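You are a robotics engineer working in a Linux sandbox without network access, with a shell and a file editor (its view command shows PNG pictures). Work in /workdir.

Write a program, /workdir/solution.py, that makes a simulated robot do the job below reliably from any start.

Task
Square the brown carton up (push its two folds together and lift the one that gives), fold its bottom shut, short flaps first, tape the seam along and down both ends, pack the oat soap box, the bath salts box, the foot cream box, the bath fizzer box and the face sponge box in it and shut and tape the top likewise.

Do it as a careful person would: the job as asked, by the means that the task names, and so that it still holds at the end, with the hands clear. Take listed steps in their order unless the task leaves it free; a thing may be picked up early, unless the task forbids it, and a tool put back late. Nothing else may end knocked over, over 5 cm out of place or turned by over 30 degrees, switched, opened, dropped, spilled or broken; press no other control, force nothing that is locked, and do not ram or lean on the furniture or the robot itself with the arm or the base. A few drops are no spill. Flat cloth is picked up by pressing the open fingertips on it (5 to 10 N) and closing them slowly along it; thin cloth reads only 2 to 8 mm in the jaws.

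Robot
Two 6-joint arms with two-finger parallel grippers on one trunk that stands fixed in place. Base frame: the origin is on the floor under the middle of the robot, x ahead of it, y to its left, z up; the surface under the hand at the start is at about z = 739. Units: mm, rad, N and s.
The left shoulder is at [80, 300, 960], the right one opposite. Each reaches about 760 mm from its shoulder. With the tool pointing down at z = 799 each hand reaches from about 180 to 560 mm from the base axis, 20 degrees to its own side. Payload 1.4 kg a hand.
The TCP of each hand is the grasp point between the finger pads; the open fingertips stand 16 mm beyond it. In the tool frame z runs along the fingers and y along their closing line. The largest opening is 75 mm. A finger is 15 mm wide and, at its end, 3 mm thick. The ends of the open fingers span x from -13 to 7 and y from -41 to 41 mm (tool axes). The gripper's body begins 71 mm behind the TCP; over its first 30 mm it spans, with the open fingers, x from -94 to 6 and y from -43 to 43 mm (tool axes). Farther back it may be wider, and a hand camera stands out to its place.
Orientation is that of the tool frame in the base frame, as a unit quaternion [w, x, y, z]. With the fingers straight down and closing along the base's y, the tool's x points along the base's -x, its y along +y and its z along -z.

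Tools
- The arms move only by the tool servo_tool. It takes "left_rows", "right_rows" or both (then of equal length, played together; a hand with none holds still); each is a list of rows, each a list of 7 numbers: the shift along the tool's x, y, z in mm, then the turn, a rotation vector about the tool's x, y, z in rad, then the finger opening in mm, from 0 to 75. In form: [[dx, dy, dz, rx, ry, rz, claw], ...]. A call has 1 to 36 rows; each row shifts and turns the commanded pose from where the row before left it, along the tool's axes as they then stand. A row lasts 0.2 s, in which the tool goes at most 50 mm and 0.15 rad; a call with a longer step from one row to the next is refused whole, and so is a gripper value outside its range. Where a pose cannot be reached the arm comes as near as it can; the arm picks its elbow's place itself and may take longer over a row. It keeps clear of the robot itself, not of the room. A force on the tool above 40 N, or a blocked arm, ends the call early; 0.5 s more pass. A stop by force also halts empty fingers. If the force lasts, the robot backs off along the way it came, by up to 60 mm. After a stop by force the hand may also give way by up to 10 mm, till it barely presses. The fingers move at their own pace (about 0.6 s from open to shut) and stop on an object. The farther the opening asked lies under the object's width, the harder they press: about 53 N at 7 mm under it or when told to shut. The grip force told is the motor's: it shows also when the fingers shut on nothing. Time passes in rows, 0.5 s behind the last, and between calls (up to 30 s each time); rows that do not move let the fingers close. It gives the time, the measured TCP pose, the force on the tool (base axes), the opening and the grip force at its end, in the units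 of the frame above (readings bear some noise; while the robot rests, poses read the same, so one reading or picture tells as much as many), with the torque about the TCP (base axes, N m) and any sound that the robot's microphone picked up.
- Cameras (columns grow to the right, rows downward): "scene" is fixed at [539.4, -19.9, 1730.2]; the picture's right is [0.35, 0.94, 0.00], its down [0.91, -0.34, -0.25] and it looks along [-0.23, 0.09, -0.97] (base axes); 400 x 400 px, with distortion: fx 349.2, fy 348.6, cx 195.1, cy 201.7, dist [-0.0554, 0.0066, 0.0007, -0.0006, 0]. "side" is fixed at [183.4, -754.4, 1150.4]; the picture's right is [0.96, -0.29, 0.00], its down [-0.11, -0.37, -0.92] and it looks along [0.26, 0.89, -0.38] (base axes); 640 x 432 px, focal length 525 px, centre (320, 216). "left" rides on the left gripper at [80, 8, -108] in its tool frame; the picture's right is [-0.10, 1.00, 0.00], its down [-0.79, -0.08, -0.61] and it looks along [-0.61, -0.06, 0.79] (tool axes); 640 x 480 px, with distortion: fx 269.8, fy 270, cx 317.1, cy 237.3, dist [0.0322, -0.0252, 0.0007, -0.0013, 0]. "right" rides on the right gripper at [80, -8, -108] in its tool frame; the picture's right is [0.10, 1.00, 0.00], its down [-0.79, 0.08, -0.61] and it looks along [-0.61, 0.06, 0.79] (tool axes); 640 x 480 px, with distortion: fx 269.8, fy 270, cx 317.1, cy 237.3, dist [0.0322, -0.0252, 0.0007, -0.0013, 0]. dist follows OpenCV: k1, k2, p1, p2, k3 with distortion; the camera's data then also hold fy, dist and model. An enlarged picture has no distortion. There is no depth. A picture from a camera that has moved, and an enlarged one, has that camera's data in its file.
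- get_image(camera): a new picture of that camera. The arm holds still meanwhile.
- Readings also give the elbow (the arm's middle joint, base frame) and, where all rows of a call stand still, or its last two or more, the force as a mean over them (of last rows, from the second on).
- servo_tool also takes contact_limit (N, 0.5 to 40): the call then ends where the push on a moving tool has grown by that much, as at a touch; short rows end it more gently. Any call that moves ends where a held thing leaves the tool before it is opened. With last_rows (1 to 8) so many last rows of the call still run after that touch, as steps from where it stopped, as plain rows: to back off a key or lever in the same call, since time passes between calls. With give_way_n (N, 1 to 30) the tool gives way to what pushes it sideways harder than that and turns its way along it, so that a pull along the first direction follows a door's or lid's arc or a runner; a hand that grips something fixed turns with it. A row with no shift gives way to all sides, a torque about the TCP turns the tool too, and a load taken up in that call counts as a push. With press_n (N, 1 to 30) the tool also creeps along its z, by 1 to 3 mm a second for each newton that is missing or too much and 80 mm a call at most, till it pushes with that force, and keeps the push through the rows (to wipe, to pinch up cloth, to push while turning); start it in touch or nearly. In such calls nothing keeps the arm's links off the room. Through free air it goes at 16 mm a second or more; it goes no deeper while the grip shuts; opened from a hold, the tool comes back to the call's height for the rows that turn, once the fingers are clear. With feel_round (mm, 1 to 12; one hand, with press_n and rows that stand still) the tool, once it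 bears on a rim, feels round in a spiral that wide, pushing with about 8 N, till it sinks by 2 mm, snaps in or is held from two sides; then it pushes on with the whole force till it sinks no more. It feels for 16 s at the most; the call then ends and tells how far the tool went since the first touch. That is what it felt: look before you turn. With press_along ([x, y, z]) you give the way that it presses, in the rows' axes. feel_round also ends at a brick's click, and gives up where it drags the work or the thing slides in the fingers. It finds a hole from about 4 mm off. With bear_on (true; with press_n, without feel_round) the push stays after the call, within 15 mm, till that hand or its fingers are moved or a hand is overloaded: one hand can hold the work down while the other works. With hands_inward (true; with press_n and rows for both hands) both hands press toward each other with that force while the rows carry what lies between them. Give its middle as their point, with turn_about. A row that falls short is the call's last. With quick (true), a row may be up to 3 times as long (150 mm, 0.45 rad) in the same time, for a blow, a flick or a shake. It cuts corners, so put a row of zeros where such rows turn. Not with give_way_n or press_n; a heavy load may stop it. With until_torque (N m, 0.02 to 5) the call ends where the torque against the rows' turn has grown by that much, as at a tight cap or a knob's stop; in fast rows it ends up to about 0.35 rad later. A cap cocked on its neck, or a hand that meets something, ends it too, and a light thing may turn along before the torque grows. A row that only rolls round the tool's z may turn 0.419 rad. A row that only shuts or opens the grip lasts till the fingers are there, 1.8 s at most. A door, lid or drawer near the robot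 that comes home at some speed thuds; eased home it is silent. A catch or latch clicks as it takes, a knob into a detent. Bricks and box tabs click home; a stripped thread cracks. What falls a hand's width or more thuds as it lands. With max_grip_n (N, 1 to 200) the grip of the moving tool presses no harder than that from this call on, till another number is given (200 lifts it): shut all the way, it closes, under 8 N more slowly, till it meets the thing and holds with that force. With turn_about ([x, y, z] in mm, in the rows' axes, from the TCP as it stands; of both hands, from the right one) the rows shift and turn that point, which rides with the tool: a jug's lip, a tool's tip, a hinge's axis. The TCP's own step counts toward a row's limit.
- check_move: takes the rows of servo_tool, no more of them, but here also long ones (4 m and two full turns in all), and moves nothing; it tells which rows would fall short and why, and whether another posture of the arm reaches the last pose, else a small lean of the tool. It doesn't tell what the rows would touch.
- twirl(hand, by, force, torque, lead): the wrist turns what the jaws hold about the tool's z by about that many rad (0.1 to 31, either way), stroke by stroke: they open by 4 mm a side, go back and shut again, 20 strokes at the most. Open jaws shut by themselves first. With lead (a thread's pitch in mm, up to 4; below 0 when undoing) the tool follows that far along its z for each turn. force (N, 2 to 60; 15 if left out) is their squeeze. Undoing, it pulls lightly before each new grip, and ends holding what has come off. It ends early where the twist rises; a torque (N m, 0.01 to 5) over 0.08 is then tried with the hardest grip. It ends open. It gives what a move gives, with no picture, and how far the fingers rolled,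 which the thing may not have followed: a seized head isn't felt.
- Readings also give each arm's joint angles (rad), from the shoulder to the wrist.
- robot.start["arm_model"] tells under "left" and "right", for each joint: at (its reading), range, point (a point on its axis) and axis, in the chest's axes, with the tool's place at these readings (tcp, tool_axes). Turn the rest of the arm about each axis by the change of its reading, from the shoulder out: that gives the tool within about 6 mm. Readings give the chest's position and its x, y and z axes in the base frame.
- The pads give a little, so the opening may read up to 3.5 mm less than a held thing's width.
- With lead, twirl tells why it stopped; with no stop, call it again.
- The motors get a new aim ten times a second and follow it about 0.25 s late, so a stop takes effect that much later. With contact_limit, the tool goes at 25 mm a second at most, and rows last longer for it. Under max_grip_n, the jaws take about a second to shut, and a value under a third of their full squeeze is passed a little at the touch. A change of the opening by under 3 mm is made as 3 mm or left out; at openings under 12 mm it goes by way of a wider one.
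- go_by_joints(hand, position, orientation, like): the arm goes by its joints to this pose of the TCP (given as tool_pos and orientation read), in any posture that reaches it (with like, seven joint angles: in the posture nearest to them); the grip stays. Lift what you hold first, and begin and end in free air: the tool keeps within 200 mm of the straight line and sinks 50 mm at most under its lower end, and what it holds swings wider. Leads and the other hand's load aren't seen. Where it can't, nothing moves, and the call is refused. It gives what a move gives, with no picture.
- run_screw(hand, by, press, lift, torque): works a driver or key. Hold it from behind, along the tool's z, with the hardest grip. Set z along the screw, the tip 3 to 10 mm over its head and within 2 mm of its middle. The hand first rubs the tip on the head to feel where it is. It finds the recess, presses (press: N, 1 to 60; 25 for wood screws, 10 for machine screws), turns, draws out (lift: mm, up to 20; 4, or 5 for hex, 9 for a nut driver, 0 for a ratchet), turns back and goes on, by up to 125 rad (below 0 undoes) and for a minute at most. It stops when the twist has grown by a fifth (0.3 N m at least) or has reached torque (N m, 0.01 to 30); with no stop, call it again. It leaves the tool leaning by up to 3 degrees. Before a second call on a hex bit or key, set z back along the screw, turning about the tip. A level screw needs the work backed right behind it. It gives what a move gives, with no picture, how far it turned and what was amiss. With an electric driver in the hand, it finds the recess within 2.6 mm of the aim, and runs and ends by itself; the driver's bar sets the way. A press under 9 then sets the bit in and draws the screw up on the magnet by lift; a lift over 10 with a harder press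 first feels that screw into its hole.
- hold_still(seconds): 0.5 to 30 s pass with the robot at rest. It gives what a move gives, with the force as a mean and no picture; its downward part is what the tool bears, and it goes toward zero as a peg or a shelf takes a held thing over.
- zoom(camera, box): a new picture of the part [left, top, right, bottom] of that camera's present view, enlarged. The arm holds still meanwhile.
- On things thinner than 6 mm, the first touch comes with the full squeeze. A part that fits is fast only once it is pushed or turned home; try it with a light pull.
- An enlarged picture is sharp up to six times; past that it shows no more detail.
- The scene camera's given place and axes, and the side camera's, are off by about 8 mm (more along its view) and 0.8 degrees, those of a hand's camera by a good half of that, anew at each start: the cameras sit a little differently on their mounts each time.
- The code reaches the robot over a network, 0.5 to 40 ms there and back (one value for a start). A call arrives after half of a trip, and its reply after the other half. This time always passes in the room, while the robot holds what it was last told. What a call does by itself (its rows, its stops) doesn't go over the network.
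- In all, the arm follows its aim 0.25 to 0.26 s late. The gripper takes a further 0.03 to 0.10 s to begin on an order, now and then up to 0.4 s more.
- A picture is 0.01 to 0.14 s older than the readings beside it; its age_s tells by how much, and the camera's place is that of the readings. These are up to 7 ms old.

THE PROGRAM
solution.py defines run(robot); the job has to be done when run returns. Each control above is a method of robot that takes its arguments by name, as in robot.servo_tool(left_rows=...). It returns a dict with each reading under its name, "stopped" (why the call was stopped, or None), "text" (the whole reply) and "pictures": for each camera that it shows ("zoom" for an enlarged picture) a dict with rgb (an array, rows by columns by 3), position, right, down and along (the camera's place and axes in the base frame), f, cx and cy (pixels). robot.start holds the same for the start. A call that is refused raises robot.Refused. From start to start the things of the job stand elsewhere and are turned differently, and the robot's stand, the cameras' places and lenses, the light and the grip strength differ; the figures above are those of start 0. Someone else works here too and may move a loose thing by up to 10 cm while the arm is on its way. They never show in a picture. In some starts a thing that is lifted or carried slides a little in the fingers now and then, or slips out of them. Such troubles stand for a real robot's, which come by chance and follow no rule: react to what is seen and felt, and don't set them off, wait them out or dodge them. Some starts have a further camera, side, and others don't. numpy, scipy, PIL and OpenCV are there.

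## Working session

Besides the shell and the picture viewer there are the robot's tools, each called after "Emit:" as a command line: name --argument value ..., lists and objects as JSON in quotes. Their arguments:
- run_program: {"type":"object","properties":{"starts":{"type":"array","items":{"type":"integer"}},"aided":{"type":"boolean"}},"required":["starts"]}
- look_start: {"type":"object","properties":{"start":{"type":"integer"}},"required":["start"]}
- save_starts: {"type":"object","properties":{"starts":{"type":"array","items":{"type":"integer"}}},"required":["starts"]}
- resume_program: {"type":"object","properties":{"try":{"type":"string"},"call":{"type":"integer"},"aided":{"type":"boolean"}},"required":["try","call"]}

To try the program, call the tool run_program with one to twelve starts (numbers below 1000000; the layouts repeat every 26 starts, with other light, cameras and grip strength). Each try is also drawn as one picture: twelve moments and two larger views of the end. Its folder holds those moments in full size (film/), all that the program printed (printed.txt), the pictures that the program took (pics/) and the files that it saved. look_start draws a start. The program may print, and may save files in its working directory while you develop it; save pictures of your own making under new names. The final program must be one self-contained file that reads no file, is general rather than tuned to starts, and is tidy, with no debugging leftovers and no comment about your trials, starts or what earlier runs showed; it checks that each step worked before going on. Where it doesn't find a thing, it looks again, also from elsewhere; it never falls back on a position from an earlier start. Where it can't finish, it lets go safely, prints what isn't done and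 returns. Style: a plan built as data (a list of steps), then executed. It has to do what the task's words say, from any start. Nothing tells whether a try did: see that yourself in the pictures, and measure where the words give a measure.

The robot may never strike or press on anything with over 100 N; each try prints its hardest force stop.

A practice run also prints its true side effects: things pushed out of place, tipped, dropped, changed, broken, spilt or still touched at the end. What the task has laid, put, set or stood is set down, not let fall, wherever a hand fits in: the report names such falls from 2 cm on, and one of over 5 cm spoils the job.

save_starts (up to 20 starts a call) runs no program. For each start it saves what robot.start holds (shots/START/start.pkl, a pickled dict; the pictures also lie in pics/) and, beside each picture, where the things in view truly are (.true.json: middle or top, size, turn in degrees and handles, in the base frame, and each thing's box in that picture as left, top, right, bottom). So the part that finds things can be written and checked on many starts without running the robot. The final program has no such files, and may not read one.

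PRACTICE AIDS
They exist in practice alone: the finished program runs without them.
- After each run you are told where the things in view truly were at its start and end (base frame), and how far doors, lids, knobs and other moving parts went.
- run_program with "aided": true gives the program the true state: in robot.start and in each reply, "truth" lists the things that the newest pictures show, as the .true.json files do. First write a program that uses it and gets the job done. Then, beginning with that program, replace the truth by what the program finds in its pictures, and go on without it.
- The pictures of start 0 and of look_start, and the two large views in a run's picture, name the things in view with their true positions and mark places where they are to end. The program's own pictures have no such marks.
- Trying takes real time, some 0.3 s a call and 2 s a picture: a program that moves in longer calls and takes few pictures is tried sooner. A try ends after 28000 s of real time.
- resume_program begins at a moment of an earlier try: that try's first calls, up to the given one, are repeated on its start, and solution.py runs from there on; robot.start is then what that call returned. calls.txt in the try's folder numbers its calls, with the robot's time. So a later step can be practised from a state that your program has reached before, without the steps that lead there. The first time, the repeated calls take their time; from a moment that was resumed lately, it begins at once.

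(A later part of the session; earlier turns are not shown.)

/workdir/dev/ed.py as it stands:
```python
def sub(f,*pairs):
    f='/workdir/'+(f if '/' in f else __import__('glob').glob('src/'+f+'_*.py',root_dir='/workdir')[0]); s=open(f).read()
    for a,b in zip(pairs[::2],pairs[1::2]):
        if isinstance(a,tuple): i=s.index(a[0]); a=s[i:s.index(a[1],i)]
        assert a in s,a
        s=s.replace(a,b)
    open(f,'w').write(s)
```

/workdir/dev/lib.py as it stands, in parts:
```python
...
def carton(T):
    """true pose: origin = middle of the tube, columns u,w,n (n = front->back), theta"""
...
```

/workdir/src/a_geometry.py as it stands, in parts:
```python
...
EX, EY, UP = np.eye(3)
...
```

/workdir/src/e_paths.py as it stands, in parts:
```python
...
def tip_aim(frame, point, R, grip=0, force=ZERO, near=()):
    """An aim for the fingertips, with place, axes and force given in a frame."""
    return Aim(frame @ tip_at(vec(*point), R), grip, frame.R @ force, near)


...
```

```bash
cd /workdir && cat src/d_find.py
```

```text
from c_vision import *

# ---------------------------------------------------------------- finding things

GIFTS = {"oat soap box": vec(82, 52, 32), "bath salts box": vec(90, 50, 38), "foot cream box": vec(115, 36, 32),
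         "bath fizzer box": vec(50, 50, 40), "face sponge box": vec(55, 45, 30)}
HUB, HANDLE = vec(-105, 60, 26), vec(-230, 33, 0)
# Colours in light and in shade, as the logarithms of red (real) and blue (imaginary) over green.
PALETTE = {"oat soap box": (0.08 - 0.48j, 0.18 - 0.63j, 0.27 - 0.8j),
           "bath salts box": (-0.33, -0.6 - 0.02j),
           "foot cream box": (0.05 + 0.2j, 0.25 + 0.4j),
           "bath fizzer box": (0.45 - 0.35j, 0.53 - 0.2j, 0.58 - 0.45j, 0.66 - 0.58j),
           "face sponge box": (-0.21 - 0.26j, -0.38 - 0.37j),
           "tape gun": (0.4, 0.75 - 0.05j, 1 - 0.1j),
           "wood": (0.17 - 0.31j, 0.26 - 0.44j, 0.35 - 0.47j),
           "tape": (0.43 - 0.68j, 0.55 - 0.83j),
           "tray": (-0.15 - 0.08j, -0.07 - 0.14j),
           "other": (0, 0.08 - 0.12j, 0.22 - 0.15j, 0.31 - 0.22j)}


def tones(view, dark=4):
    return np.log(cv2.GaussianBlur(view.rgb.astype(np.float32), None, 0.8) + dark)


@functools.lru_cache(maxsize=32)
def likeness(view, tint):
    """How clearly each pixel has a colour of the palette; the colour cast is judged by the wood."""
    red, green, blue = cv2.split(tones(view, 25))
    colour, wood = red - green + 1j * (blue - green), 0.25 - 0.38j
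    woody = colour[np.abs(colour / wood - 1) < 0.25] / wood
    if len(woody) > colour.size / 10:
        colour -= 1j * wood * np.median(woody.imag)
    gaps = {name: np.min([np.abs(colour - c) for c in colours], 0) for name, colours in PALETTE.items()}
    own = gaps.pop(tint)
    return np.float32(np.clip(0.5 + 12 * (np.min(list(gaps.values()), 0) - own), 0, 1))


def consensus(views, tint, points, screens=()):
    """The mean likeness of the points to a tint, and the number of views that show them."""
    seen = np.array([in_sight(view, points, screens) for view in views])
    like = np.array([sample(likeness(view, tint), view.pixels(points)) for view in views])
    return (like * seen).sum(0) / np.maximum(seen.sum(0), 1), seen.sum(0)


def level(x, y, z, yaw):
    return Pose((x, y, z), turn(UP, yaw))


@functools.lru_cache(maxsize=None)
def rim(*half):
    """The ends of short stretches along the edges of a block."""
    ends = []
    for axis in np.flatnonzero(half):
        count = math.ceil(half[axis] / 13)
        step = np.eye(3)[axis] * half[axis] / count
        places = [np.unique([-h, h]) for h in half]
        places[axis] = step[axis] * np.arange(1 - count, count, 2)
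        ends += [(p - step, p + step) for p in itertools.product(*places)]
    return np.array(ends)


def stretches(blocks):
    return np.vstack([block.pose @ rim(*block.half) for block in blocks])


def in_sight(view, points, blocks):
    free = view.sees(points)
    for block in blocks:
        eye, way = block.pose.inverse() @ view.pose.p, (points - view.pose.p) @ block.pose.R + 1e-9
        half = np.maximum(block.half - 1, 0.01) * np.sign(way)
        enter, leave = ((-half - eye) / way).max(-1), ((half - eye) / way).min(-1)
        free &= (enter > leave) | (leave < 0) | ((1 - enter) * norm(way) < 3)
    return free


class Tracer:
    """Lays the edges of blocks over those in some views; with a tint, their outline over its outline."""

    def __init__(self, views, tint=None, screens=()):
        self.views, self.tint, self.screens, self.fields = views, tint, list(screens), []
        for view in views:
            if tint:
                image = cv2.morphologyEx(likeness(view, tint), cv2.MORPH_CLOSE, np.ones((5, 5)))
                if tint != "wood":
                    image[ndimage.binary_erosion(ndimage.binary_fill_holes(image > 0.5))] = 1
                image = cv2.GaussianBlur(image, None, 1)[..., None] / 3
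            else:
                image = tones(view) / 1.7
            down, right = np.gradient(image, axis=(0, 1))
            doubled = np.square(right + 1j * down).sum(-1)
            slope = np.sqrt(np.abs(doubled)).astype(np.float32) + 1e-6
            field = doubled / slope / np.hypot(cv2.dilate(slope, np.ones((5, 5))), 0.025)
            self.fields.append(np.dstack([field.real, field.imag]).astype(np.float32))

    def shown(self, blocks):
        """Each view, its edge field, its pixels to a mm, and the stretches that it shows."""
        ends = stretches(blocks)
        for view, field in zip(self.views, self.fields):
            chosen = in_sight(view, ends.mean(1), blocks + self.screens) & view.sees(ends).all(1)
            chosen &= norm(np.diff(view.pixels(ends), axis=1))[:, 0] > 3
            if self.tint:
                beyond = ends.mean(1) + unit(ends.mean(1) - view.pose.p)
                chosen &= (np.abs(blocks[0].pose.inverse() @ beyond) > blocks[0].half).any(1)
            if chosen.any():
                yield view, field, view.focal[0] / norm(ends.mean((0, 1)) - view.pose.p), chosen

    @staticmethod
    def response(field, ends, count):
        """How much of an edge runs between each two pixels."""
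        a, b = ends[..., 0, :], ends[..., 1, :]
        x, y = np.moveaxis(unit(b - a + 1e-6), -1, 0)
        mean = sum(sample(field, a + (b - a) * (k + 0.5) / count) for k in range(count)) / count
        return mean[..., 0] * (y * y - x * x) - mean[..., 1] * 2 * x * y

    def search(self, shape, pose, reach, yaws, step=6, keep=3):
        """The best few poses within reach of a guess, for shape(pose)."""
        shifts = ground((-reach, -reach), (reach + 1, reach + 1), 0, step)
        scores, blurred = np.zeros((len(yaws), *shifts.shape[:2])), {}
        for score, yaw in zip(scores, yaws):
            blocks = shape(Pose(pose.p, turn(UP, yaw) @ pose.R))
            for view, field, scale, chosen in self.shown(blocks):
                if view not in blurred:
                    blur = 0.5 * step * scale
                    blurred[view] = math.hypot(blur, 1.3) * (cv2.GaussianBlur(field, None, blur)
                                                             - cv2.GaussianBlur(field, None, 4 * blur))
                ends = stretches(blocks)[chosen] + shifts[:, :, None, None]
                score += (self.response(blurred[view], view.pixels(ends), 2)
                          * view.sees(ends.mean(-2))).sum(-1)
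        peaks = np.argwhere(scores == ndimage.maximum_filter(scores, 5))
        peaks = sorted(peaks, key=lambda k: -scores[tuple(k)])[:keep]
        return [Pose(pose.p + shifts[i, j], turn(UP, yaws[k]) @ pose.R) for k, i, j in peaks]

    def snap(self, blocks, reach):
        """For the stretches in each view, the nearest clear edge within so many mm."""
        ends = stretches(blocks)
        for view, field, scale, chosen in self.shown(blocks):
            pixels = view.pixels(ends[chosen])
            normal = unit(pixels[:, 1] - pixels[:, 0])[:, ::-1] * (1, -1)
            offsets = np.linspace(-1, 1, 2 * int(2 * reach * scale) + 3)[:, None]
            moved = pixels + (offsets[..., None] * normal * reach * scale)[:, :, None]
            response = self.response(field, moved, 6)
            best = (response * (1 - 0.4 * offsets ** 2)).argmax(0), np.arange(len(pixels))
            yield view, chosen, moved[best].mean(1), normal / scale, np.maximum(response[best], 0)

    def support(self, blocks, part=slice(None)):
        """The clearness of the edges along all shown stretches of the blocks, or of a part of them."""
        owner = np.concatenate([np.full(len(rim(*b.half)), k) for k, b in enumerate(blocks)])
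        wanted = np.isin(owner, np.arange(len(blocks))[part])
        return np.concatenate([[0]] + [clear[wanted[chosen]] for _, chosen, _, _, clear in self.snap(blocks, 3)])

    def refine(self, shape, spread):
        """The numbers with which the edges of shape(numbers) fit best."""
        x = np.zeros(len(spread))
        for reach in (20, 12, 6, 4, 3) if self.tint else (8, 6, 4, 3):
            found = list(self.snap(shape(x), reach))

            def errors(x):
                middles = stretches(shape(x)).mean(1)
                return np.concatenate([[0]] + [((view.pixels(middles[chosen]) - at) * normal).sum(1)[clear > 0.25]
                                               for view, chosen, at, normal, clear in found])

            x = adjust(errors, vec(*spread), (reach, 0.7 * reach), x)
        return x

    def locate(self, shape, guess, reach, yaws, step=6):
        """The level pose near a guess that fits shape(pose) best, and its support."""
        found = []
        for rough in self.search(shape, guess, reach, yaws, step):
            def placed(x):
                return Pose(rough.p + (x[0], x[1], 0), turn(UP, x[2]) @ rough.R)
            found.append(placed(self.refine(lambda x: shape(placed(x)), (8, 8, 6))))
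        best = max(found, key=lambda pose: self.support(shape(pose)).sum())
        return best, self.support(shape(best)).mean()


def solid(size):
    return lambda pose: [Block(pose, vec(*size) / 2)]


def ring(pose, radius):
    return [Block(pose @ level(0, 0, 0, a) @ Pose(radius * EX), radius / 7 * EY) for a in range(0, 360, 18)]


def gun_shape(gun):
    """The red parts of the tape gun: its handle and the rim of its hub."""
    return [Block(gun @ Pose(HANDLE), vec(62, 9.7, 14.5))] + ring(gun @ Pose(HUB), 34.5)


def fit_reel(view, gun, spread):
    """The numbers with which the dark ring round the hub of gun(numbers) fits a close view."""
    x, radius = np.zeros(len(spread)), 36.7
    spokes = np.arange(25, 49, 0.1)[:, None, None] * [turn(UP, a) @ EX for a in range(0, 360, 3)]

    def face(x):
        return gun(x) @ Pose(HUB - 1.2 * UP)

    for _ in range(2 if (face(x).inverse() @ view.pose.p)[2] > 40 else 0):
        points = face(x) @ spokes
        red = np.log(sample(np.float32(view.rgb[..., 0]), view.pixels(points)) + 6)
        dark = ndimage.gaussian_filter1d(red, 7, 0, order=2) * ndimage.minimum_filter1d(view.sees(points), 30, 0)
        rays = (points[dark.argmax(0), range(dark.shape[1])] - view.pose.p)[dark.max(0) > 0.006]

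        def errors(x):
            eye, way = face(x).inverse() @ view.pose.p, rays @ face(x).R
            return norm(eye - way * eye[2] / way[:, 2:]) - radius

        fit = adjust(errors, vec(*spread), (8, 4, 2, 1, 0.5, 0.3, 0.3), x)
        if (np.abs(errors(fit)) < 0.4).sum() > 20:
            x = fit
    return x


def find_table(views, z):
    """The least rectangle round all wood that is seen at a height."""
    points = ground((0, -1000), (1100, 900), z, 5)
    like, seen = consensus(views, "wood", points)
    labels, _ = ndimage.label(ndimage.binary_opening(like > 0.5, iterations=2))
    areas = np.bincount(labels[labels > 0], minlength=1)
    wood = points[areas[labels] > areas.max() / 8]
    if len(wood) < 4000:
        raise Failed("the table is not in sight")
    bare = points[(like < 0.3) & (seen > 0)]

    def bounds(yaw):
        R = turn(UP, yaw)
        low, high = np.percentile(wood @ R, (0.1, 99.9), axis=0)
        return Block(Pose(R @ (low + high) / 2 - 50 * UP, R), (high - low) / 2 + 50 * UP)

    def misfit(block):
        return (np.abs(block.pose.inverse() @ bare) < block.half)[:, :2].all(1).sum()

    return min(map(bounds, range(-40, 50)), key=misfit)


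def spot(views, tint, area, height, size, screens=()):
    """Where over an area most of a tint is seen at a height, and how much."""
    points = area.pose @ ground(-area.half, area.half, area.half[2] + height, 5)
    like = ndimage.uniform_filter(consensus(views, tint, points, screens)[0], int(size / 5))
    return points.reshape(-1, 3)[like.argmax()], like.max()


def find_gift(views, area, name, sizes, tray, screens):
    """A box that lies on an area, on the tray where there is one; the first of its sizes is the likeliest."""
    place, amount = spot(views, name, area, 4 + sizes[0][2] / 2, 30, screens)
    on_tray = not tray or (np.abs(tray.pose.inverse() @ place) < tray.half + 8)[:2].all()
    found, least = None, 0.25
    for size in sizes if amount > 0.3 else ():
        guess = Pose(place + (7 * on_tray - 4 + (size - sizes[0])[2] / 2) * UP)
        pose, support = Tracer(views, name, screens).locate(solid(size), guess, 60, range(0, 180, 10))
        find_gift.support = support  # DEV
        if support > least:
            found, least = Block(pose, size / 2), support + 0.04
    return found


def find_gun(views, table, guess=None):
    """The tape gun, near a guess or anywhere on the table."""
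    if guess:
        rough, reach, yaws, least = guess @ Pose(HUB), 36, range(-15, 16, 3), 0.55
    else:
        place, amount = spot(views, "tape gun", table, 35 + HUB[2], 55)
        rough, reach, yaws, least = Pose(place), 12, range(-180, 180, 3), 0.25 if amount > 0.4 else 1
    hub, support = Tracer(views, "tape gun").locate(lambda hub: gun_shape(hub @ Pose(-HUB)), rough, reach, yaws)
    find_gun.support = support  # DEV
    return hub @ Pose(-HUB) if support > least else None


def find_tray(views, size, guess):
    pose, _ = Tracer(views, "wood").locate(solid(size), guess, 48, range(0, 180, 4))
    return solid(size)(pose)[0]


def find_leaflet(views, table):
    sheet = solid((298, 420, 0))
    guess = table.pose @ Pose(table.half * (-1, 1, 1) + (500, -550, 130), turn(EY, -60))
    for reach, swing in ((80, 12), (200, 40)):
        pose, support = Tracer(views).locate(sheet, guess, reach, range(-swing, swing + 1, 4), 10)
        if support > 0.55:
            break
    return Block(pose.back(25), vec(150, 212, 28))


def flat_shape(flat):
    """The flat carton and the two slots between its upper flaps."""
    slots = [Block(flat @ Pose((-35, s * 88, 4)), 37 * EY) for s in (-1, 1)]
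    return [Block(flat, vec(186, 126, 4))] + slots


class Carton(namedtuple("Carton", "pose flaps below skew", defaults=((0,) * 4, 0, 0))):
    """The carton. Its x runs along the long walls, its z to the end that is worked on.

    The flaps there go round from +x (short, long, short, long), in degrees inward;
    below is the angle of those at the other end, and skew how far it is from square.
    """

    @property
    def top(self):
        return self.pose @ Pose(51 * UP)

    @property
    def flat(self):
        """The pose that the lying carton would have if it were pressed flat."""
        return self.pose @ lying(Pose(), 90 - self.skew).pose.inverse()

    @property
    def is_flat(self):
        return self.skew == 90

    @property
    def is_upright(self):
        return self.pose.R[2, 2] > 0.9

    def at(self, pose):
        """The carton at a pose; standing, it takes the end to the robot's left for its +x."""
        if pose.R[1, 0] > 0 or abs(pose.R[2, 2]) < 0.9:
            return self._replace(pose=pose)
        return self._replace(pose=pose @ level(0, 0, 0, 180), flaps=self.flaps[2:] + self.flaps[:2])

    def course(self, last, steps):
        return [self._replace(pose=self.pose.toward(last, t)) for t in np.linspace(0, 1, steps + 1)]

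    def bent(self, k, angle):
        return self._replace(flaps=(*self.flaps[:k], angle, *self.flaps[k + 1:]))

    def bounds(self):
        low, high = 54 if self.below else 126, 54 + 72 * cos(min(90, *np.abs(self.flaps)))
        half = vec(114 + 72 * sin(self.skew) ** 2, 4 + 75 * cos(self.skew), (high + low) / 2)
        return Block(self.pose @ Pose(UP * (high - low) / 2), half)

    def panels(self):
        """Four walls, four flaps at the end that is worked on, four at the other."""
        short = turn(UP, -self.skew)
        sides = [Pose(112 * EX, short), level(*short @ EY * 77, 90)]
        sides = [self.pose @ level(0, 0, 0, yaw) @ side for yaw in (0, 180) for side in sides]
        halves = [vec(0, 77, 47), vec(0, 112, 51)] * 2
        panels = list(map(Block, sides, halves))
        for s, angles in ((1, self.flaps), (-1, [self.below] * 4)):
            for side, half, angle in zip(sides, halves, angles):
                hinge = side @ Pose(s * half[2] * UP, turn(EY, -s * angle))
                panels.append(Block(hinge @ Pose(s * 37.5 * UP), vec(0, half[1] - 3, 37.5)))
        return panels


def lying(flat, angle):
    """The flat carton, opened till its short walls stand at an angle."""
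    return Carton(flat @ Pose((75 * cos(angle) - 75, 0, 72 * sin(angle)), axes(-EY, -EX)), skew=90 - angle)


def find_carton(tracer, guess, reach):
    """The carton that fits best near a guess, and how clearly its edges show."""
    def merit(carton):
        return (tracer.support(carton.panels()) - 0.3).sum() - np.abs(np.subtract(carton.flaps, guess.flaps)).sum() / 40

    def refined(carton):
        def changed(x):
            return Carton(Pose(carton.pose.p + (x[0], x[1], 0), turn(UP, x[2]) @ carton.pose.R),
                          tuple(carton.flaps + x[4:]), carton.below, carton.skew + x[3])
        return changed(tracer.refine(lambda x: changed(x).panels(), (8, 8, 5, 3, 3, 3, 3, 3)))

    yaws = range(-(reach // 12) * 4, reach // 3 + 1, 4)
    if guess.is_flat:
        pose, support = tracer.locate(flat_shape, guess.flat, reach, yaws, 8)
        return lying(pose, 0), min(support + 0.03, tracer.support(flat_shape(pose), [1, 2]).mean() + 0.08)
    poses = tracer.search(lambda pose: guess._replace(pose=pose).panels(), guess.pose, reach, yaws, 8)
    carton = max((refined(guess._replace(pose=pose)) for pose in poses), key=merit)
    if guess.is_upright and guess.flaps[1] < 80:
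        for k in (1, 3, 0, 2):
            carton = max((carton.bent(k, angle) for angle in (carton.flaps[k], *range(-15, 96, 5))), key=merit)
        carton = refined(carton)
    return carton, tracer.support(carton.panels()).mean()
```

```bash
cd /workdir && cat src/c_vision.py; cat go.sh dry.sh lg.sh; cat dev/dry3.py; cat dev/ed.py
```

```text
from b_motion import *

# ---------------------------------------------------------------- pictures


class View:
    """A picture, the camera's pose, and the balls of the arms that may hide things in it."""

    def __init__(self, camera, picture, balls):
        self.camera = camera
        self.rgb = np.asarray(picture["rgb"], np.uint8)
        self.given = self.pose = Pose(picture["position"], axes(picture["along"], picture["right"]))
        self.focal = vec(picture["f"], picture.get("fy", picture["f"]))
        self.centre = vec(picture["cx"], picture["cy"])
        self.distortion = vec(*picture.get("dist", np.zeros(5)))
        self.size = vec(*self.rgb.shape[1::-1])
        self.balls, self.free = balls, None

    def masked(self):
        """Work out how far the sight is free in each cell of 8 by 8 pixels."""
        grid = np.mgrid[4:self.size[0]:8, 4:self.size[1]:8].T
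        centres, radii = self.pose.inverse() @ self.balls[:, :3], self.balls[:, 3] + 7
        along = self.rays(grid.reshape(-1, 2)) @ centres.T
        hit = (norm(centres) ** 2 - along ** 2 < radii ** 2) & (along > radii)
        self.free = np.where(hit, along, 1e5).min(1).reshape(grid.shape[:2])
        return self

    def rays(self, pixels):
        """Unit rays in the camera's axes."""
        flat = ((pixels - self.centre) / self.focal)[:, None]
        flat = cv2.undistortPoints(flat, np.eye(3), self.distortion)[:, 0]
        return unit(np.column_stack([flat, np.ones(len(flat))]))

    def pixels(self, points):
        x, y, z = np.moveaxis(self.pose.inverse() @ points, -1, 0)
        x, y = x / np.maximum(z, 1), y / np.maximum(z, 1)
        k1, k2, p1, p2, k3 = self.distortion
        r2 = np.minimum(x * x + y * y, 3)
        gain = 1 + r2 * (k1 + r2 * (k2 + r2 * k3)) + np.clip(2 * p1 * y + 2 * p2 * x, -0.1, 0.1)
        return np.stack([x * gain + p2 * r2, y * gain + p1 * r2], -1) * self.focal + self.centre

    def sees(self, points):
        pixels = self.pixels(points)
        cell = (np.clip(pixels, 0, self.size - 5) // 8).astype(int)
        inside = ((pixels > 2) & (pixels < self.size - 3)).all(-1)
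        return inside & (norm(points - self.pose.p) < self.free[cell[..., 1], cell[..., 0]])

    def colours(self, points):
        return sample(self.rgb, self.pixels(points))


def sample(image, pixels):
    """The image's values at an array of (column, row)."""
    shape = pixels.shape[:-1]
    flat = np.resize(np.clip(pixels, -9, 9999), (int(np.prod(shape)) // 1000 + 1, 1000, 2))
    values = cv2.remap(image, flat.astype(np.float32), None, cv2.INTER_LINEAR,
                       borderMode=cv2.BORDER_REPLICATE)
    return values.reshape(-1, *image.shape[2:])[:int(np.prod(shape))].reshape(shape + image.shape[2:])


def ground(low, high, z, step):
    """A level grid of points."""
    x, y = np.mgrid[low[0]:high[0]:step, low[1]:high[1]:step]
    return np.dstack([x, y, np.full(x.shape, z)])


# ---------------------------------------------------------------- calibration

def features(view, height):
    """Rays and descriptors of the marks in a picture, and in its likeness from straight above."""
    sift = cv2.SIFT_create(2000, contrastThreshold=0.008, edgeThreshold=8)
    grid = ground((150, -650), (850, 650), height, 1.25)
    seen = cv2.erode(view.sees(grid).astype(np.uint8), np.ones((9, 9)))
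    clear = np.kron(view.free > 2000, np.ones((8, 8))).astype(np.uint8)
    pixels, descriptors = [np.zeros((0, 2))], [np.zeros((0, 128), np.float32)]
    for image, mask in ((view.rgb, clear), (view.colours(grid), seen)):
        keys, found = sift.detectAndCompute(cv2.cvtColor(image, cv2.COLOR_RGB2GRAY), mask)
        if keys:
            at = np.array([key.pt for key in keys]) - 0.25
            pixels.append(at if mask is clear else view.pixels(sample(grid, at)))
            descriptors.append(np.sqrt(found / found.sum(1, keepdims=True)))
    return view.rays(np.vstack(pixels)), np.vstack(descriptors)


def matches(views, height):
    """Marks seen in two views: both views' numbers and both rays."""
    found = [features(view, height) for view in views]
    pairs = []
    for i, j in itertools.combinations(range(len(views)), 2):
        (rays_i, marks_i), (rays_j, marks_j) = found[i], found[j]
        base = views[j].pose.p - views[i].pose.p
        if norm(base) < 40:
            continue
        alike = marks_i @ marks_j.T
        a = np.flatnonzero(alike.argmax(0)[alike.argmax(1)] == np.arange(len(alike)))
        b = alike[a].argmax(1)
        second = np.where(rays_j[b] @ rays_j.T < cos(1), alike[a], 0).max(1)
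        skew = np.cross(rays_i[a] @ views[i].pose.R.T, rays_j[b] @ views[j].pose.R.T) @ unit(base)
        good = (1 - alike[a, b] < 0.6 * (1 - second)) & (np.abs(skew) < 0.2)
        a, b = rays_i[a[good]], rays_j[b[good]]
        pairs.append((np.full(len(a), i), np.full(len(a), j), a, b))
    return [np.concatenate(part) for part in zip(*pairs)]


def adjust(errors, spread, scales, x=None):
    """Robust least squares for numbers that are expected to lie within their spread of zero."""
    x = np.zeros(len(spread)) if x is None else x
    steps = np.diag(spread)[spread > 0]
    for scale in scales:
        e = errors(x)
        slopes = np.array([errors(x + 0.001 * step) - e for step in steps]) / 0.001
        weighted = slopes / (1 + (e / scale) ** 2) ** 2 / scale ** 2
        x = x - np.linalg.solve(weighted @ slopes.T + np.eye(len(steps)),
                                weighted @ e + x[spread > 0] / spread[spread > 0]) @ steps
    return x


def nudge(numbers):
    return Pose(numbers[:3], cv2.Rodrigues(numbers[3:])[0])


class Eyes:
    """The cameras. For each it keeps the given mount and how the true one differs from that."""

    HOME = vec(0, 0.3, 1.58, 1.26, 1.57, 0)

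    def __init__(self, rig):
        self.rig = rig
        first = {c: self.view(c, rig.robot.start["pictures"][c]) for c in ("scene", *SIDE)}
        self.scene = first["scene"]
        self.mounts = {h: rig.read_pose(h).inverse() @ first[h].given for h in SIDE}
        self.slips = {c: Pose() for c in first}

    def view(self, camera, picture):
        rig = self.rig
        balls = [arm.balls(rig.angles(h), round(rig.width(h)))[0] for h, arm in rig.arms.items()]
        return View(camera, picture, np.vstack(balls))

    def angles(self, view):
        return joints(view.camera, view.given @ self.mounts[view.camera].inverse())[0]

    def look(self, camera, at=None, span=400):
        """A new view; with a point to look at, an enlarged one about so many mm wide."""
        if at is None:
            picture = self.rig.robot.get_image(camera=camera)["pictures"][camera]
        else:
            half = int(min(span / 2 * self.scene.focal[0] / norm(at - self.scene.pose.p),
                           *self.scene.size / 2))
            u, v = np.clip(self.scene.pixels(at), half, self.scene.size - half).astype(int).tolist()
            box = [u - half, v - half, u + half, v + half]
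            picture = self.rig.robot.zoom(camera=camera, box=box)["pictures"]["zoom"]
        view = self.view(camera, picture)
        if camera in SIDE:
            view.pose = self.rig.arms[camera].pose_at(self.angles(view)) @ self.mounts[camera]
        view.pose = view.pose @ self.slips[camera]
        return view.masked()

    def peer(self, hand, target, distance, slants=(0, 35), near=()):
        """Point a hand's camera at a target, at a slant from the vertical within a range."""
        mount = self.mounts[hand]

        def over(R):
            sight = R @ mount.R @ unit((0, -0.35, 1))
            if cos(slants[1]) <= -sight[2] <= cos(slants[0]):
                return {hand: [Aim(Pose(target - sight * distance - R @ mount.p, R), 75, ZERO, near)]}

        paths = self.rig.best(over, zip(TURNS), least=0.05)[2]
        if paths:
            self.rig.travel(hand, paths[hand][0])
        else:
            self.rig.park(hand)

    def watch(self, target, span=460, hands=SIDE):
        """Views of a place from the scene camera and, from beside its sight, the empty hands."""
        way = self.scene.pose.p - target
        sight = Block(Pose(target + way / 2, axes(way, EX)), vec(span / 3, span / 3, norm(way) / 2))
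        hands = [h for h in hands if not self.rig.arms[h].load.weight]
        for h in sorted(hands, key=lambda h: norm(self.rig.pose(h).p - target)):
            self.peer(h, target, span, (30, 65), [sight])
        return [self.look("scene", target, span), *map(self.look, hands)]

    def calibrate(self, views, height):
        """Correct arms, cameras and views so that the views agree; gives the table's height."""
        i, j, rays_i, rays_j = matches(views, height)
        angles = [self.angles(v) if v.camera in SIDE else None for v in views]
        spread = np.concatenate([[12], [4, 4, 8] + [0.008] * 3, [2.5, 2.5, 5, 0.004, 0.004, 0.004] * 2,
                                 [0.008, 0.012, 0.025, 0.06, 0.03, 0.06] * 2, ([3] * 3 + [0.01] * 3) * 2,
                                 [0.002] * 6 * len(views)])

        def unpack(x):
            parts = x[1:].reshape(-1, 6)
            self.slips = dict(zip(("scene", *SIDE), map(nudge, parts[:3])))
            for (h, arm), offsets, base in zip(self.rig.arms.items(), parts[3:5], parts[5:7]):
                home, bent = forward(h, [self.HOME, self.HOME + offsets])[0]
                arm.offsets, arm.base = offsets, Pose(home) @ nudge(base) @ Pose(-bent)
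            for view, q, play in zip(views, angles, parts[7:]):
                c = view.camera
                pose = view.given if q is None else self.rig.arms[c].pose_at(q + play) @ self.mounts[c]
                view.pose = pose @ self.slips[c]
            return np.array([v.pose.p for v in views]), np.array([v.pose.R for v in views])

        def meet(x):
            """How far (pixels) each pair of rays is from meeting, and from doing so on the table."""
            p, R = unpack(x)
            a, b = np.einsum("nij,nj->ni", R[i], rays_i), np.einsum("nij,nj->ni", R[j], rays_j)
            normal, by_a, by_b = np.cross(a, b), np.cross(p[j] - p[i], a), np.cross(p[j] - p[i], b)
            far_a, far_b = ((by * normal).sum(1) / norm(normal) ** 2 for by in (by_b, by_a))
            points = (p[i] + far_a[:, None] * a + p[j] + far_b[:, None] * b) / 2
            return (400 * (by_a * b).sum(1) / np.hypot(norm(by_a), norm(by_b)),
                    400 * (points[:, 2] - height - x[0]) * norm(normal) / np.hypot(far_a, far_b), points)

        x = adjust(lambda x: meet(x)[0], spread * (np.arange(len(spread)) < 43), (60, 30, 15, 8, 4, 3))
        x = adjust(lambda x: meet(x)[0], spread, (4, 2, 1.5), x)
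        apart, _, points = meet(x)
        good = np.abs(apart) < 1.5
        level = good & (np.abs(points[:, 2] - height) < 35)
        if level.sum() < 100:
            raise Failed("the cameras find too few marks in common")
        x[0] = np.percentile(points[level, 2], 25) - height
        used = np.concatenate([good, level])
        x = adjust(lambda x: np.concatenate(meet(x)[:2])[used], spread, (1.5, 1, 1, 1), x)
        unpack(x)
        self.x = x  # DEV
        for h, arm in self.rig.arms.items():
            arm.aim = arm.aim._replace(pose=arm.pose_at(joints(h, arm.command)[0]))
        self.scene.pose = self.scene.given @ self.slips["scene"]
        return height + x[0]
cat > /workdir/solution.py <<F
import sys; sys.path.insert(0,'/workdir/dev')
from devjob import *
def run(robot): logged(robot,$1)
F
# dry.sh A B [first last]
A=$1; B=$2; shift; shift
python3 dev/dry3.py $A $@ > /tmp/dA.txt 2>&1 & python3 dev/dry3.py $B $@ > /tmp/dB.txt 2>&1; wait
cat /tmp/dA.txt /tmp/dB.txt | python3 -c "
import sys,re
st='';n=0
for l in sys.stdin:
    l=l.rstrip()
    if l.startswith('=='): st=l.split()[1]; t=l
    if 'slide ' in l: n+=1
    if l.startswith('##'): print('slides',n,'\n'+l,end=' '); n=0; continue
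    m=re.match(r'  ([a-z ]+) (-?\d\.\d\d) ',l)
    if l.startswith('  !') or (m and float(m[2])<0.03 and m[1]!='station') or not l.startswith(('  ','==')) or 'File' in l: print('[%s]'%st,re.sub(r' cpu\d+','',l).strip()[:100],end='; ')
"
# lg.sh RUN FROMSTEP [TOSTEP] [exclude]
sed -n "/^== $2 /,/^== ${3:-99} /p" runs/$1/log.txt | grep -vE "${4:-lags|roll |station}" | cut -c1-135
"""dry3.py STARTS(comma) step step ...: offline run from a calibrated survey"""
import sys,os; os.environ['DRY']='1'; sys.path[:0]=['/workdir/dev','/workdir','/workdir/src']
from devjob import *
import tools,traceback
class Refused(Exception): pass
class Dry:
    Refused=Refused
    def __init__(s,n): s.S=s.start=tools.load(n%26); s.t=0; s.saved=None; s.seen=set()
    def rep(s,**k):
        r=dict(s.S,text='clock:',pictures={},clock=s.t,stopped=None); r.update(k)
        for h,a in s.rig.arms.items():
            P=tool_pose(h,a.joints()); q=Rotation.from_matrix(P.R).as_quat(); F=a.aim.force
            r[h+'_tool_pos']=list(P.p); r[h+'_orientation']=[q[3],*q[:3]]; r[h+'_width']=max(a.aim.grip,22 if a.load.weight else 3); r[h+'_force']=list(-F)
        return r
    def servo_tool(s,max_grip_n=None,**k):
        s.t+=.2*max(len(v) for v in k.values())+.5
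        for h,a in s.rig.arms.items():
            m=a.solve(a.aim.pose)[1]; B=[k for k,b in [*enumerate(ROBOT_BLOCKS),*s.rig.blocks.items()] if k not in('carton','table','tape gun','handle',*GIFTS) and block_gap(a.balls(a.joints()),b)[0]<3]
            w=(h,*[f.lineno for f in traceback.extract_stack() if 'g_job' in f.filename])
            if h+'_rows' in k and (m<.01 or B) and w not in s.seen: print('  !',w,'margin %.2f'%m,B); s.seen.add(w)
        if max_grip_n:
            h=list(k)[0][:-5]; a=s.rig.arms[h].aim; B=[b for n,b in s.rig.blocks.items() if n in GIFTS and norm(b.pose.p-a.pose.p)<40]
            if not B and a.grip==0: return s.rep()|{h+'_width':22}
            if B and a.grip==0: return s.rep()|{h+'_width':2*B[0].half[np.abs(a.pose.R[:,1]@B[0].pose.R).argmax()]}
        return s.rep()
    def hold_still(s,seconds): s.t+=seconds; return s.rep()
    def get_image(s,camera): return s.rep(pictures={camera:s.S['pictures'][camera]})
    def zoom(s,camera,box): return s.rep(pictures={'zoom':s.S['pictures'][camera]})
class DryJob(Dev):
    def see_gun(s,views=None): s.mark('tape gun',s.gun)
    def see_gift(s,name,views=None): pass
    def see_load(s,*a): return 0
    def roll(s,*a): return Job.roll(s,*a) or 1
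    def see_packed(s,n,box,views=None): s.packed[n]=Block(Pose((0,50*SLOTS[n].side,-25)),GIFTS[n]/2); s.rig.blocks.pop(n,0)
    def see_carton(s,views=None): views or s.eyes.watch(s.carton.pose.p); s.expect(s.carton)
def world(n):
    f='/workdir/cal/w%d.pkl'%n
    if not os.path.exists(f) and n>12:
        d=pickle.loads(records(sorted(glob.glob('/workdir/runs/*_start%d/state3.pkl'%n))[-1])[1][1]); B=d['rig'].blocks
        V=records(sorted(glob.glob('/workdir/runs/*_start%d/views.pkl'%n))[-1])[0]; B['table']=d['table']=tb=find_table(V[1],d['height']); B['wall']=Block(tb.pose@Pose((0,tb.half[1]+200,0)),vec(1500,200,1500))
        pickle.dump((B,dict(table=tb,height=d['height'],gun=d['gun'],gun_home=d['gun'],gifts={k:B[k].pose for k in GIFTS},flat=d['carton'].flat)),open(f,'wb'))
    if not os.path.exists(f):
        if n<13: V,T,e,z,m=pickle.load(open('/workdir/cal/%d.pkl'%n,'rb'))
        else:
            S=tools.load(n); T=tools.truth(n); z=T['brown carton']['foot_top_z'][0]; rg=Rig(Dry(n)); bl=np.vstack([a.balls(a.joints())[0] for a in rg.arms.values()]); V=[View(c,S['pictures'][c],bl).masked() for c in ('scene','scene','left','right')]
        tb=find_table(V,z); P=lambda k:level(*T[k]['centre'],T[k]['yaw'])
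        B={'table':tb,'leaflet':find_leaflet(V[1:4]+V[10:12]+V[18:],tb),'wall':Block(tb.pose@Pose((0,tb.half[1]+200,0)),vec(1500,200,1500))}
        for k in ('gift tray','tape tray'): B[k]=Block(P(k),vec(*T[k]['size'])/2)
        G=T['red tape gun']; gun=level(*G['handles'][0],G['yaw'])@Pose((233,-33,0))
        pickle.dump((B,dict(table=tb,height=z,gun=gun,gun_home=gun,gifts={k:P(k) for k in GIFTS},flat=P('brown carton')@Pose((75,0,z+7-T['brown carton']['centre'][2])))),open(f,'wb'))
    return pickle.load(open(f,'rb'))
def job(n):
    j=DryJob(Dry(n)); j.rig.blocks,d=world(n); j.__dict__.update(d); j.expect(lying(j.flat,0)); j.see_gun()
    for k in GIFTS: j.rig.blocks[k]=Block(j.gifts[k],GIFTS[k]/2)
    for a in j.rig.arms.values(): a.aim=Aim(a.pose_at(PARKED),75); a.command=a.aim.pose
    return j
if __name__=='__main__':
    for n in map(int,sys.argv[1].split(',')):
        print('#####',n); j=job(n)
        try: j.do(*(list(map(int,sys.argv[2:])) or [1]),tries=1)
        except Stop: pass
def why(rig,paths,ignore=('carton','table')):
    for h,P in paths.items():
        o=[]
        for a in P:
            q,m=rig.arms[h].solve(a.pose); b=rig.arms[h].balls(q,a.grip); lim=np.minimum(q-JOINT_LOW,JOINT_HIGH-q)
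            C=[(m-.05,'j%d'%lim.argmin() if lim.min()<=m else 'reach')]+[(block_gap(b[:,6:],k)[0]/25,'near%d'%i) for i,k in enumerate(a.near)]+[(block_gap(b,k)[0]/60,str(n)[:6]) for n,k in [*enumerate(ROBOT_BLOCKS),*rig.blocks.items()] if n not in ignore]
            o.append('%.2f:%s'%min(C))
        print('   ',h,*o)
def sub(f,*pairs):
    f='/workdir/'+(f if '/' in f else __import__('glob').glob('src/'+f+'_*.py',root_dir='/workdir')[0]); s=open(f).read()
    for a,b in zip(pairs[::2],pairs[1::2]):
        if isinstance(a,tuple): i=s.index(a[0]); a=s[i:s.index(a[1],i)]
        assert a in s,a
        s=s.replace(a,b)
    open(f,'w').write(s)
```

```bash
cd /workdir && cat dev/devjob.py && cat dev/st.py && python3 - <<'E'
import sys; sys.path.insert(0,'dev')
from ed import sub
sub('e',"force = normal * np.clip(angle / 4.5, 0, 6) + UP * np.interp(angle, (0, 15, 45, 90), (0, 5, 4, 0))\n        path.append(tip_aim(carton.top, point + 4 * normal, R, 0, -force, near))","path.append(tip_aim(carton.top, point + 4 * normal, R, 0, -normal * np.clip(angle / 4.5, 0, 6), near))")
E
diff old/src085/e_paths.py src/e_paths.py; diff old/src085/f_bench.py src/f_bench.py;  diff old/src085/a_geometry.py src/a_geometry.py
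```

```text
import sys,traceback,contextlib; sys.path.insert(0,'/workdir/dev')
from dbg import *
from g_job import *
def short(o):
    if isinstance(o,Pose): return '%d,%d/%d'%(*o.p[:2],heading(o.R[:,0]))
    if isinstance(o,(tuple,list)): return '('+' '.join(short(x) for x in o)+')'
    if isinstance(o,np.ndarray): return str(o[:,2].round(1)) if o.ndim==2 else str(o.round())
    return '%.3g'%o if isinstance(o,float) else str(o)
def compare(s,what,f):
    T=s.rig.robot.T; I=lambda v:','.join('%d'%round(x) for x in v)
    if not f: return 'NOTHING '+I(100*np.array(s.supports if what=='carton' else []))
    P=getattr(f,'pose',f); o='%s az%d'%(I(P.p[:2]),heading(P.R[:,0]))+(' sk%.1f f%s q%s'%(f.skew,I(f.flaps),I(100*np.array(s.supports))) if what=='carton' else '')
    try:
        if what=='carton':
            c=true_carton(T,1 if f.below else -1); return o+' | err %s a%.1f sk%.1f f%s'%(I(P.p-c.pose.p),wrap(heading(P.R[:,0])-heading(c.pose.R[:,0])),c.skew,I(np.nan_to_num(c.flaps,nan=-99)))
        if what=='tape gun': t=T['red tape gun']; return o+' | err %s a%.1f'%(I(P@(-233,33,0)-t['handles'][0]),wrap(heading(P.R[:,0])-t['yaw']))
        t=T['brown carton' if 'flat' in what else what]; return o+' | err %s a%.1f'%(I(P@(-75*('flat' in what),0,0)-t['centre']),wrap(heading(P.R[:,0])-t['yaw'],90))
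    except Exception: return o
class Dev(Job):
    def __init__(s,robot):
        spy=Spy(robot); old=spy.saved()
        if old: s.__dict__.update(old); s.rig.robot=spy; s.rig.reading=spy.start; s.rig.sounds=[]; s.__dict__.setdefault('packed',{}); s.__dict__.setdefault('guesses',[s.carton]); s.rig.blocks.pop('gun',0) and s.mark('tape gun',s.gun)
        else:
            Job.__init__(s,spy); s.rig.cams={c:dict(p,rgb=np.zeros(np.shape(p['rgb'])[:2]+(1,),np.uint8)) for c,p in spy.start['pictures'].items() if c=='side'}
        def keep():
            s.rig.reading={k:v for k,v in s.rig.reading.items() if k!='pictures'}; return s.__dict__
        spy.keep=keep; s.t0=time.time()
        if DRY: robot.rig=s.rig; robot.job=s
    def note(s,what,ease=None,option=None,views=None,**k):
        if ease is not None or option is not None: print(' ',what,'' if ease is None else '%.2f'%ease,short(option),'cpu%d'%(time.time()-s.t0) if DRY else '',flush=True)
        if 'failed' in k:
            if not DRY:
                print('  tips',*[s.carton.top.inverse()@(s.rig.pose(h)@TIP) for h in SIDE if s.carton],[f.lineno for f in traceback.extract_tb(sys.exc_info()[2]) if 'g_job' in f.filename]); snap(s.rig,'#%d'%s.rig.robot.n,SIDE,s.carton and s.carton.pose.p)
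                views=[s.eyes.look('scene',s.carton and s.carton.pose.p),*map(s.eyes.look,SIDE)]
            s.left-=1
            if not s.left: raise Stop()
        if DRY: return
        if 'snap' in k: snap(s.rig,'#%d %s'%(s.rig.robot.n,what),[h for h,a in s.rig.arms.items() if a.aim.grip<70],k['snap'])
        if 'inside' in k:
            T=s.rig.robot.T; s.seenT={**getattr(s,'seenT',{}),**T}
            try: c=true_carton(T,1).pose
            except Exception: c=s.carton.pose+vec(-2,0,-1)
            print('   in:',*['%s %s %d'%(n.split()[1],(c.inverse()@T[n]['centre']).round().astype(int),wrap(T[n].get('yaw',0)-heading(c.R[:,0]),180)) for n in GIFTS if n in T and norm(c.p-T[n]['centre'])<120])
        if 'found' in k: print('   saw',what,compare(s,what,k['found']),flush=True)
        if views:
            with open('views.pkl','ab') as f: pickle.dump((what,views,s.rig.robot.T,s.carton,s.height,s.rig.blocks,{h:s.rig.pose(h) for h in SIDE}),f)
    def do(s,first=0,last=None,tries=4):
        for k,step in list(enumerate(PLAN))[first:last]:
            s.rig.wait(.5); print('== %d %s (%.0f s, #%d)'%(k,' '.join(step.goal.split()[:4]),s.rig.reading['clock'],s.rig.robot.n),flush=True); s.rig.robot.save(True); s.left=tries
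            if not s.attempt(step): print('GIVEN UP'); break
        if last is None: s.attempt(Step('clear',Job.let_go))
        s.rig.wait(.5); s.rig.robot.save(True)
class Stop(Exception): pass
def logged(robot,*a):
    with open('log.txt','w') as f, contextlib.redirect_stdout(f):
        try: Dev(robot).do(*a)
        except Stop: print('STOPPED')
        except Exception: print('CRASH',traceback.format_exc()[-500:].replace('\n','|'))
    L=open('log.txt').read().splitlines(); k=''
    for l in L:
        if l.startswith('=='): k=l.split()[1]
        elif l and l[0] not in ' #': print('[%s]'%k,l if 'CRASH' in l else l.split(': ',1)[-1][:70])
    print('last step',k)
import sys,os; os.environ['DRY']='1'; sys.path.insert(0,'/workdir/dev')
from dry3 import *
def state(run,k=-1):
    """a dry job from a saved state of a run"""
    key,b,T=records('/workdir/runs/%s/state3.pkl'%run)[k]; d=Dry(int(run.split('start')[1])); d.saved=pickle.loads(b); r=d.saved['rig'].reading; j=DryJob(d); j.rig.reading=r; j.T=T; return j
import json
from f3 import draw,crop
def view(j,run,name):
    """a calibrated view of a run's picture (only its own hand is masked)"""
    f='/workdir/runs/%s/pics/%s'%(run,name); d=json.load(open(f+'.json')); d=d.get('camera',d); d['rgb']=tools.rd(f+'.png'); c=name.split('_')[1].replace('zoom','scene'); e=j.eyes
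    v=View(c,d,np.array([[0,0,-5000,1.]]))
    if c in SIDE: q=e.angles(v); v.pose=j.rig.arms[c].pose_at(q)@e.mounts[c]; v.balls=j.rig.arms[c].balls(q,70)[0]
    v.pose=v.pose@e.slips[c]; return v.masked()
29c29
< def squaring(carton, lean, ahead, along, crease=9):
---
> def squaring(carton, hand, along, lean, ahead, crease=9):
33c33,34
<     once it has opened, the right fingers straddle the fold and open with it.
---
>     once it has opened, the right fingers straddle the fold and open with it. The left ones slide up
>     to their fold nearly upright, as a leaning tip would dig in, and then lean away from the rising wall.
39c40,41
<         R = axes(vec(s * sin(lean), ahead + angle / 400, -cos(lean)), -EY)
---
>         slant = np.interp(angle, (35, 70), (10, lean)) if s > 0 else -lean
>         R = axes(vec(sin(slant), ahead + angle / 400, -cos(slant)), -EY)
52,59c54,60
<     left = [aim(1, fold + (-20, 0, 70)), aim(1, fold - 17 * EX, -3 * UP), aim(1, fold, vec(5, 0, -2)),
<             aim(1, fold, push * EX - 3 * UP)]
<     right = [aim(-1, other + (12, 0, 70)), aim(-1, other - down + vec(16, 0, 4) * (not carton.is_flat), down),
<              aim(-1, other - down, down - 2 * unit(push)), aim(-1, other - down, down - push)]
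<     for angle in np.maximum((10, 22, 35, 50, 70, 90), start):
<         left.append(aim(1, fold, squeeze(angle) * EX - 2 * UP))
<         right.append(aim(-1, corner(angle), -squeeze(angle), angle))
<     return {"left": left, "right": right}
---
>     angles = np.maximum((10, 22, 35, 50, 70, 90), start)
>     if hand == "left":
>         return [aim(1, fold + (-20, 0, 70)), aim(1, fold - 17 * EX, -3 * UP), aim(1, fold, vec(5, 0, -2)),
>                 aim(1, fold, push * EX - 3 * UP), *(aim(1, fold, squeeze(a) * EX - 2 * UP, a) for a in angles)]
>     return [aim(-1, other + (12, 0, 70)), aim(-1, other - down + vec(16, 0, 4) * (not carton.is_flat), down),
>             aim(-1, other - down, down - 2 * unit(push)), aim(-1, other - down, down - push),
>             *(aim(-1, corner(a), -squeeze(a), a) for a in angles)]
107,108c108
<         force = normal * np.clip(angle / 4.5, 0, 6) + UP * np.interp(angle, (0, 15, 45, 90), (0, 5, 4, 0))
<         path.append(tip_aim(carton.top, point + 4 * normal, R, 0, -force, near))
---
>         path.append(tip_aim(carton.top, point + 4 * normal, R, 0, -normal * np.clip(angle / 4.5, 0, 6), near))
112,113c112,113
< def roof_slope(R):
<     """The angle from upright of the shut fingers' side that faces -x."""
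---
> def ridge(R):
>     """The edge of the shut fingers that faces -x: its angle from upright, and its run in y for each mm of that slope."""
115c115
<     return np.degrees(np.arctan2(-corners[:, 0], corners[:, 2])).max()
---
>     return max((heading((z, -x)), y / math.hypot(x, z)) for x, y, z in corners)
118c118
< ROOFS = [(R, roof_slope(R)) for R in TURNS if 56 < roof_slope(R) < 68]
---
> ROOFS = [(R, *ridge(R)) for R in TURNS if 56 < ridge(R)[0] < 68 and abs(ridge(R)[1]) < 1.5]
121c121
< def long_folding(carton, side, hand, along, roof):
---
> def long_folding(carton, side, along, hand, roof):
123c123
<     R, slope = roof
---
>     R, slope, run = roof
133c133
<         return tip_aim(hinge, point + 5 * normal, R, 0, -force * unit(normal + 0.7 * UP),
---
>         return tip_aim(hinge, point + 5 * normal - 22 * run * EY, R, 0, -force * unit(normal + 0.7 * UP),
18a19,23
> def together(left, right, match=lambda a, b: True):
>     options = [pair for pair in itertools.product(left.options, right.options) if match(*pair)]
>     return Ways(lambda a, b: {**left.make(*a), **right.make(*b)}, options)
> 
> 
1d0
< import contextlib
120c119
< FINGERTIP_BALLS = 6
---
> FINGERTIP_BALLS, LINK_BALLS = 6, 16
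124c123
< ROBOT_BLOCKS = [Block(Pose((60, 0, 862)), vec(120, 415, 31)),
---
> ROBOT_BLOCKS = [Block(Pose((60, 0, 862)), vec(130, 425, 41)),
```

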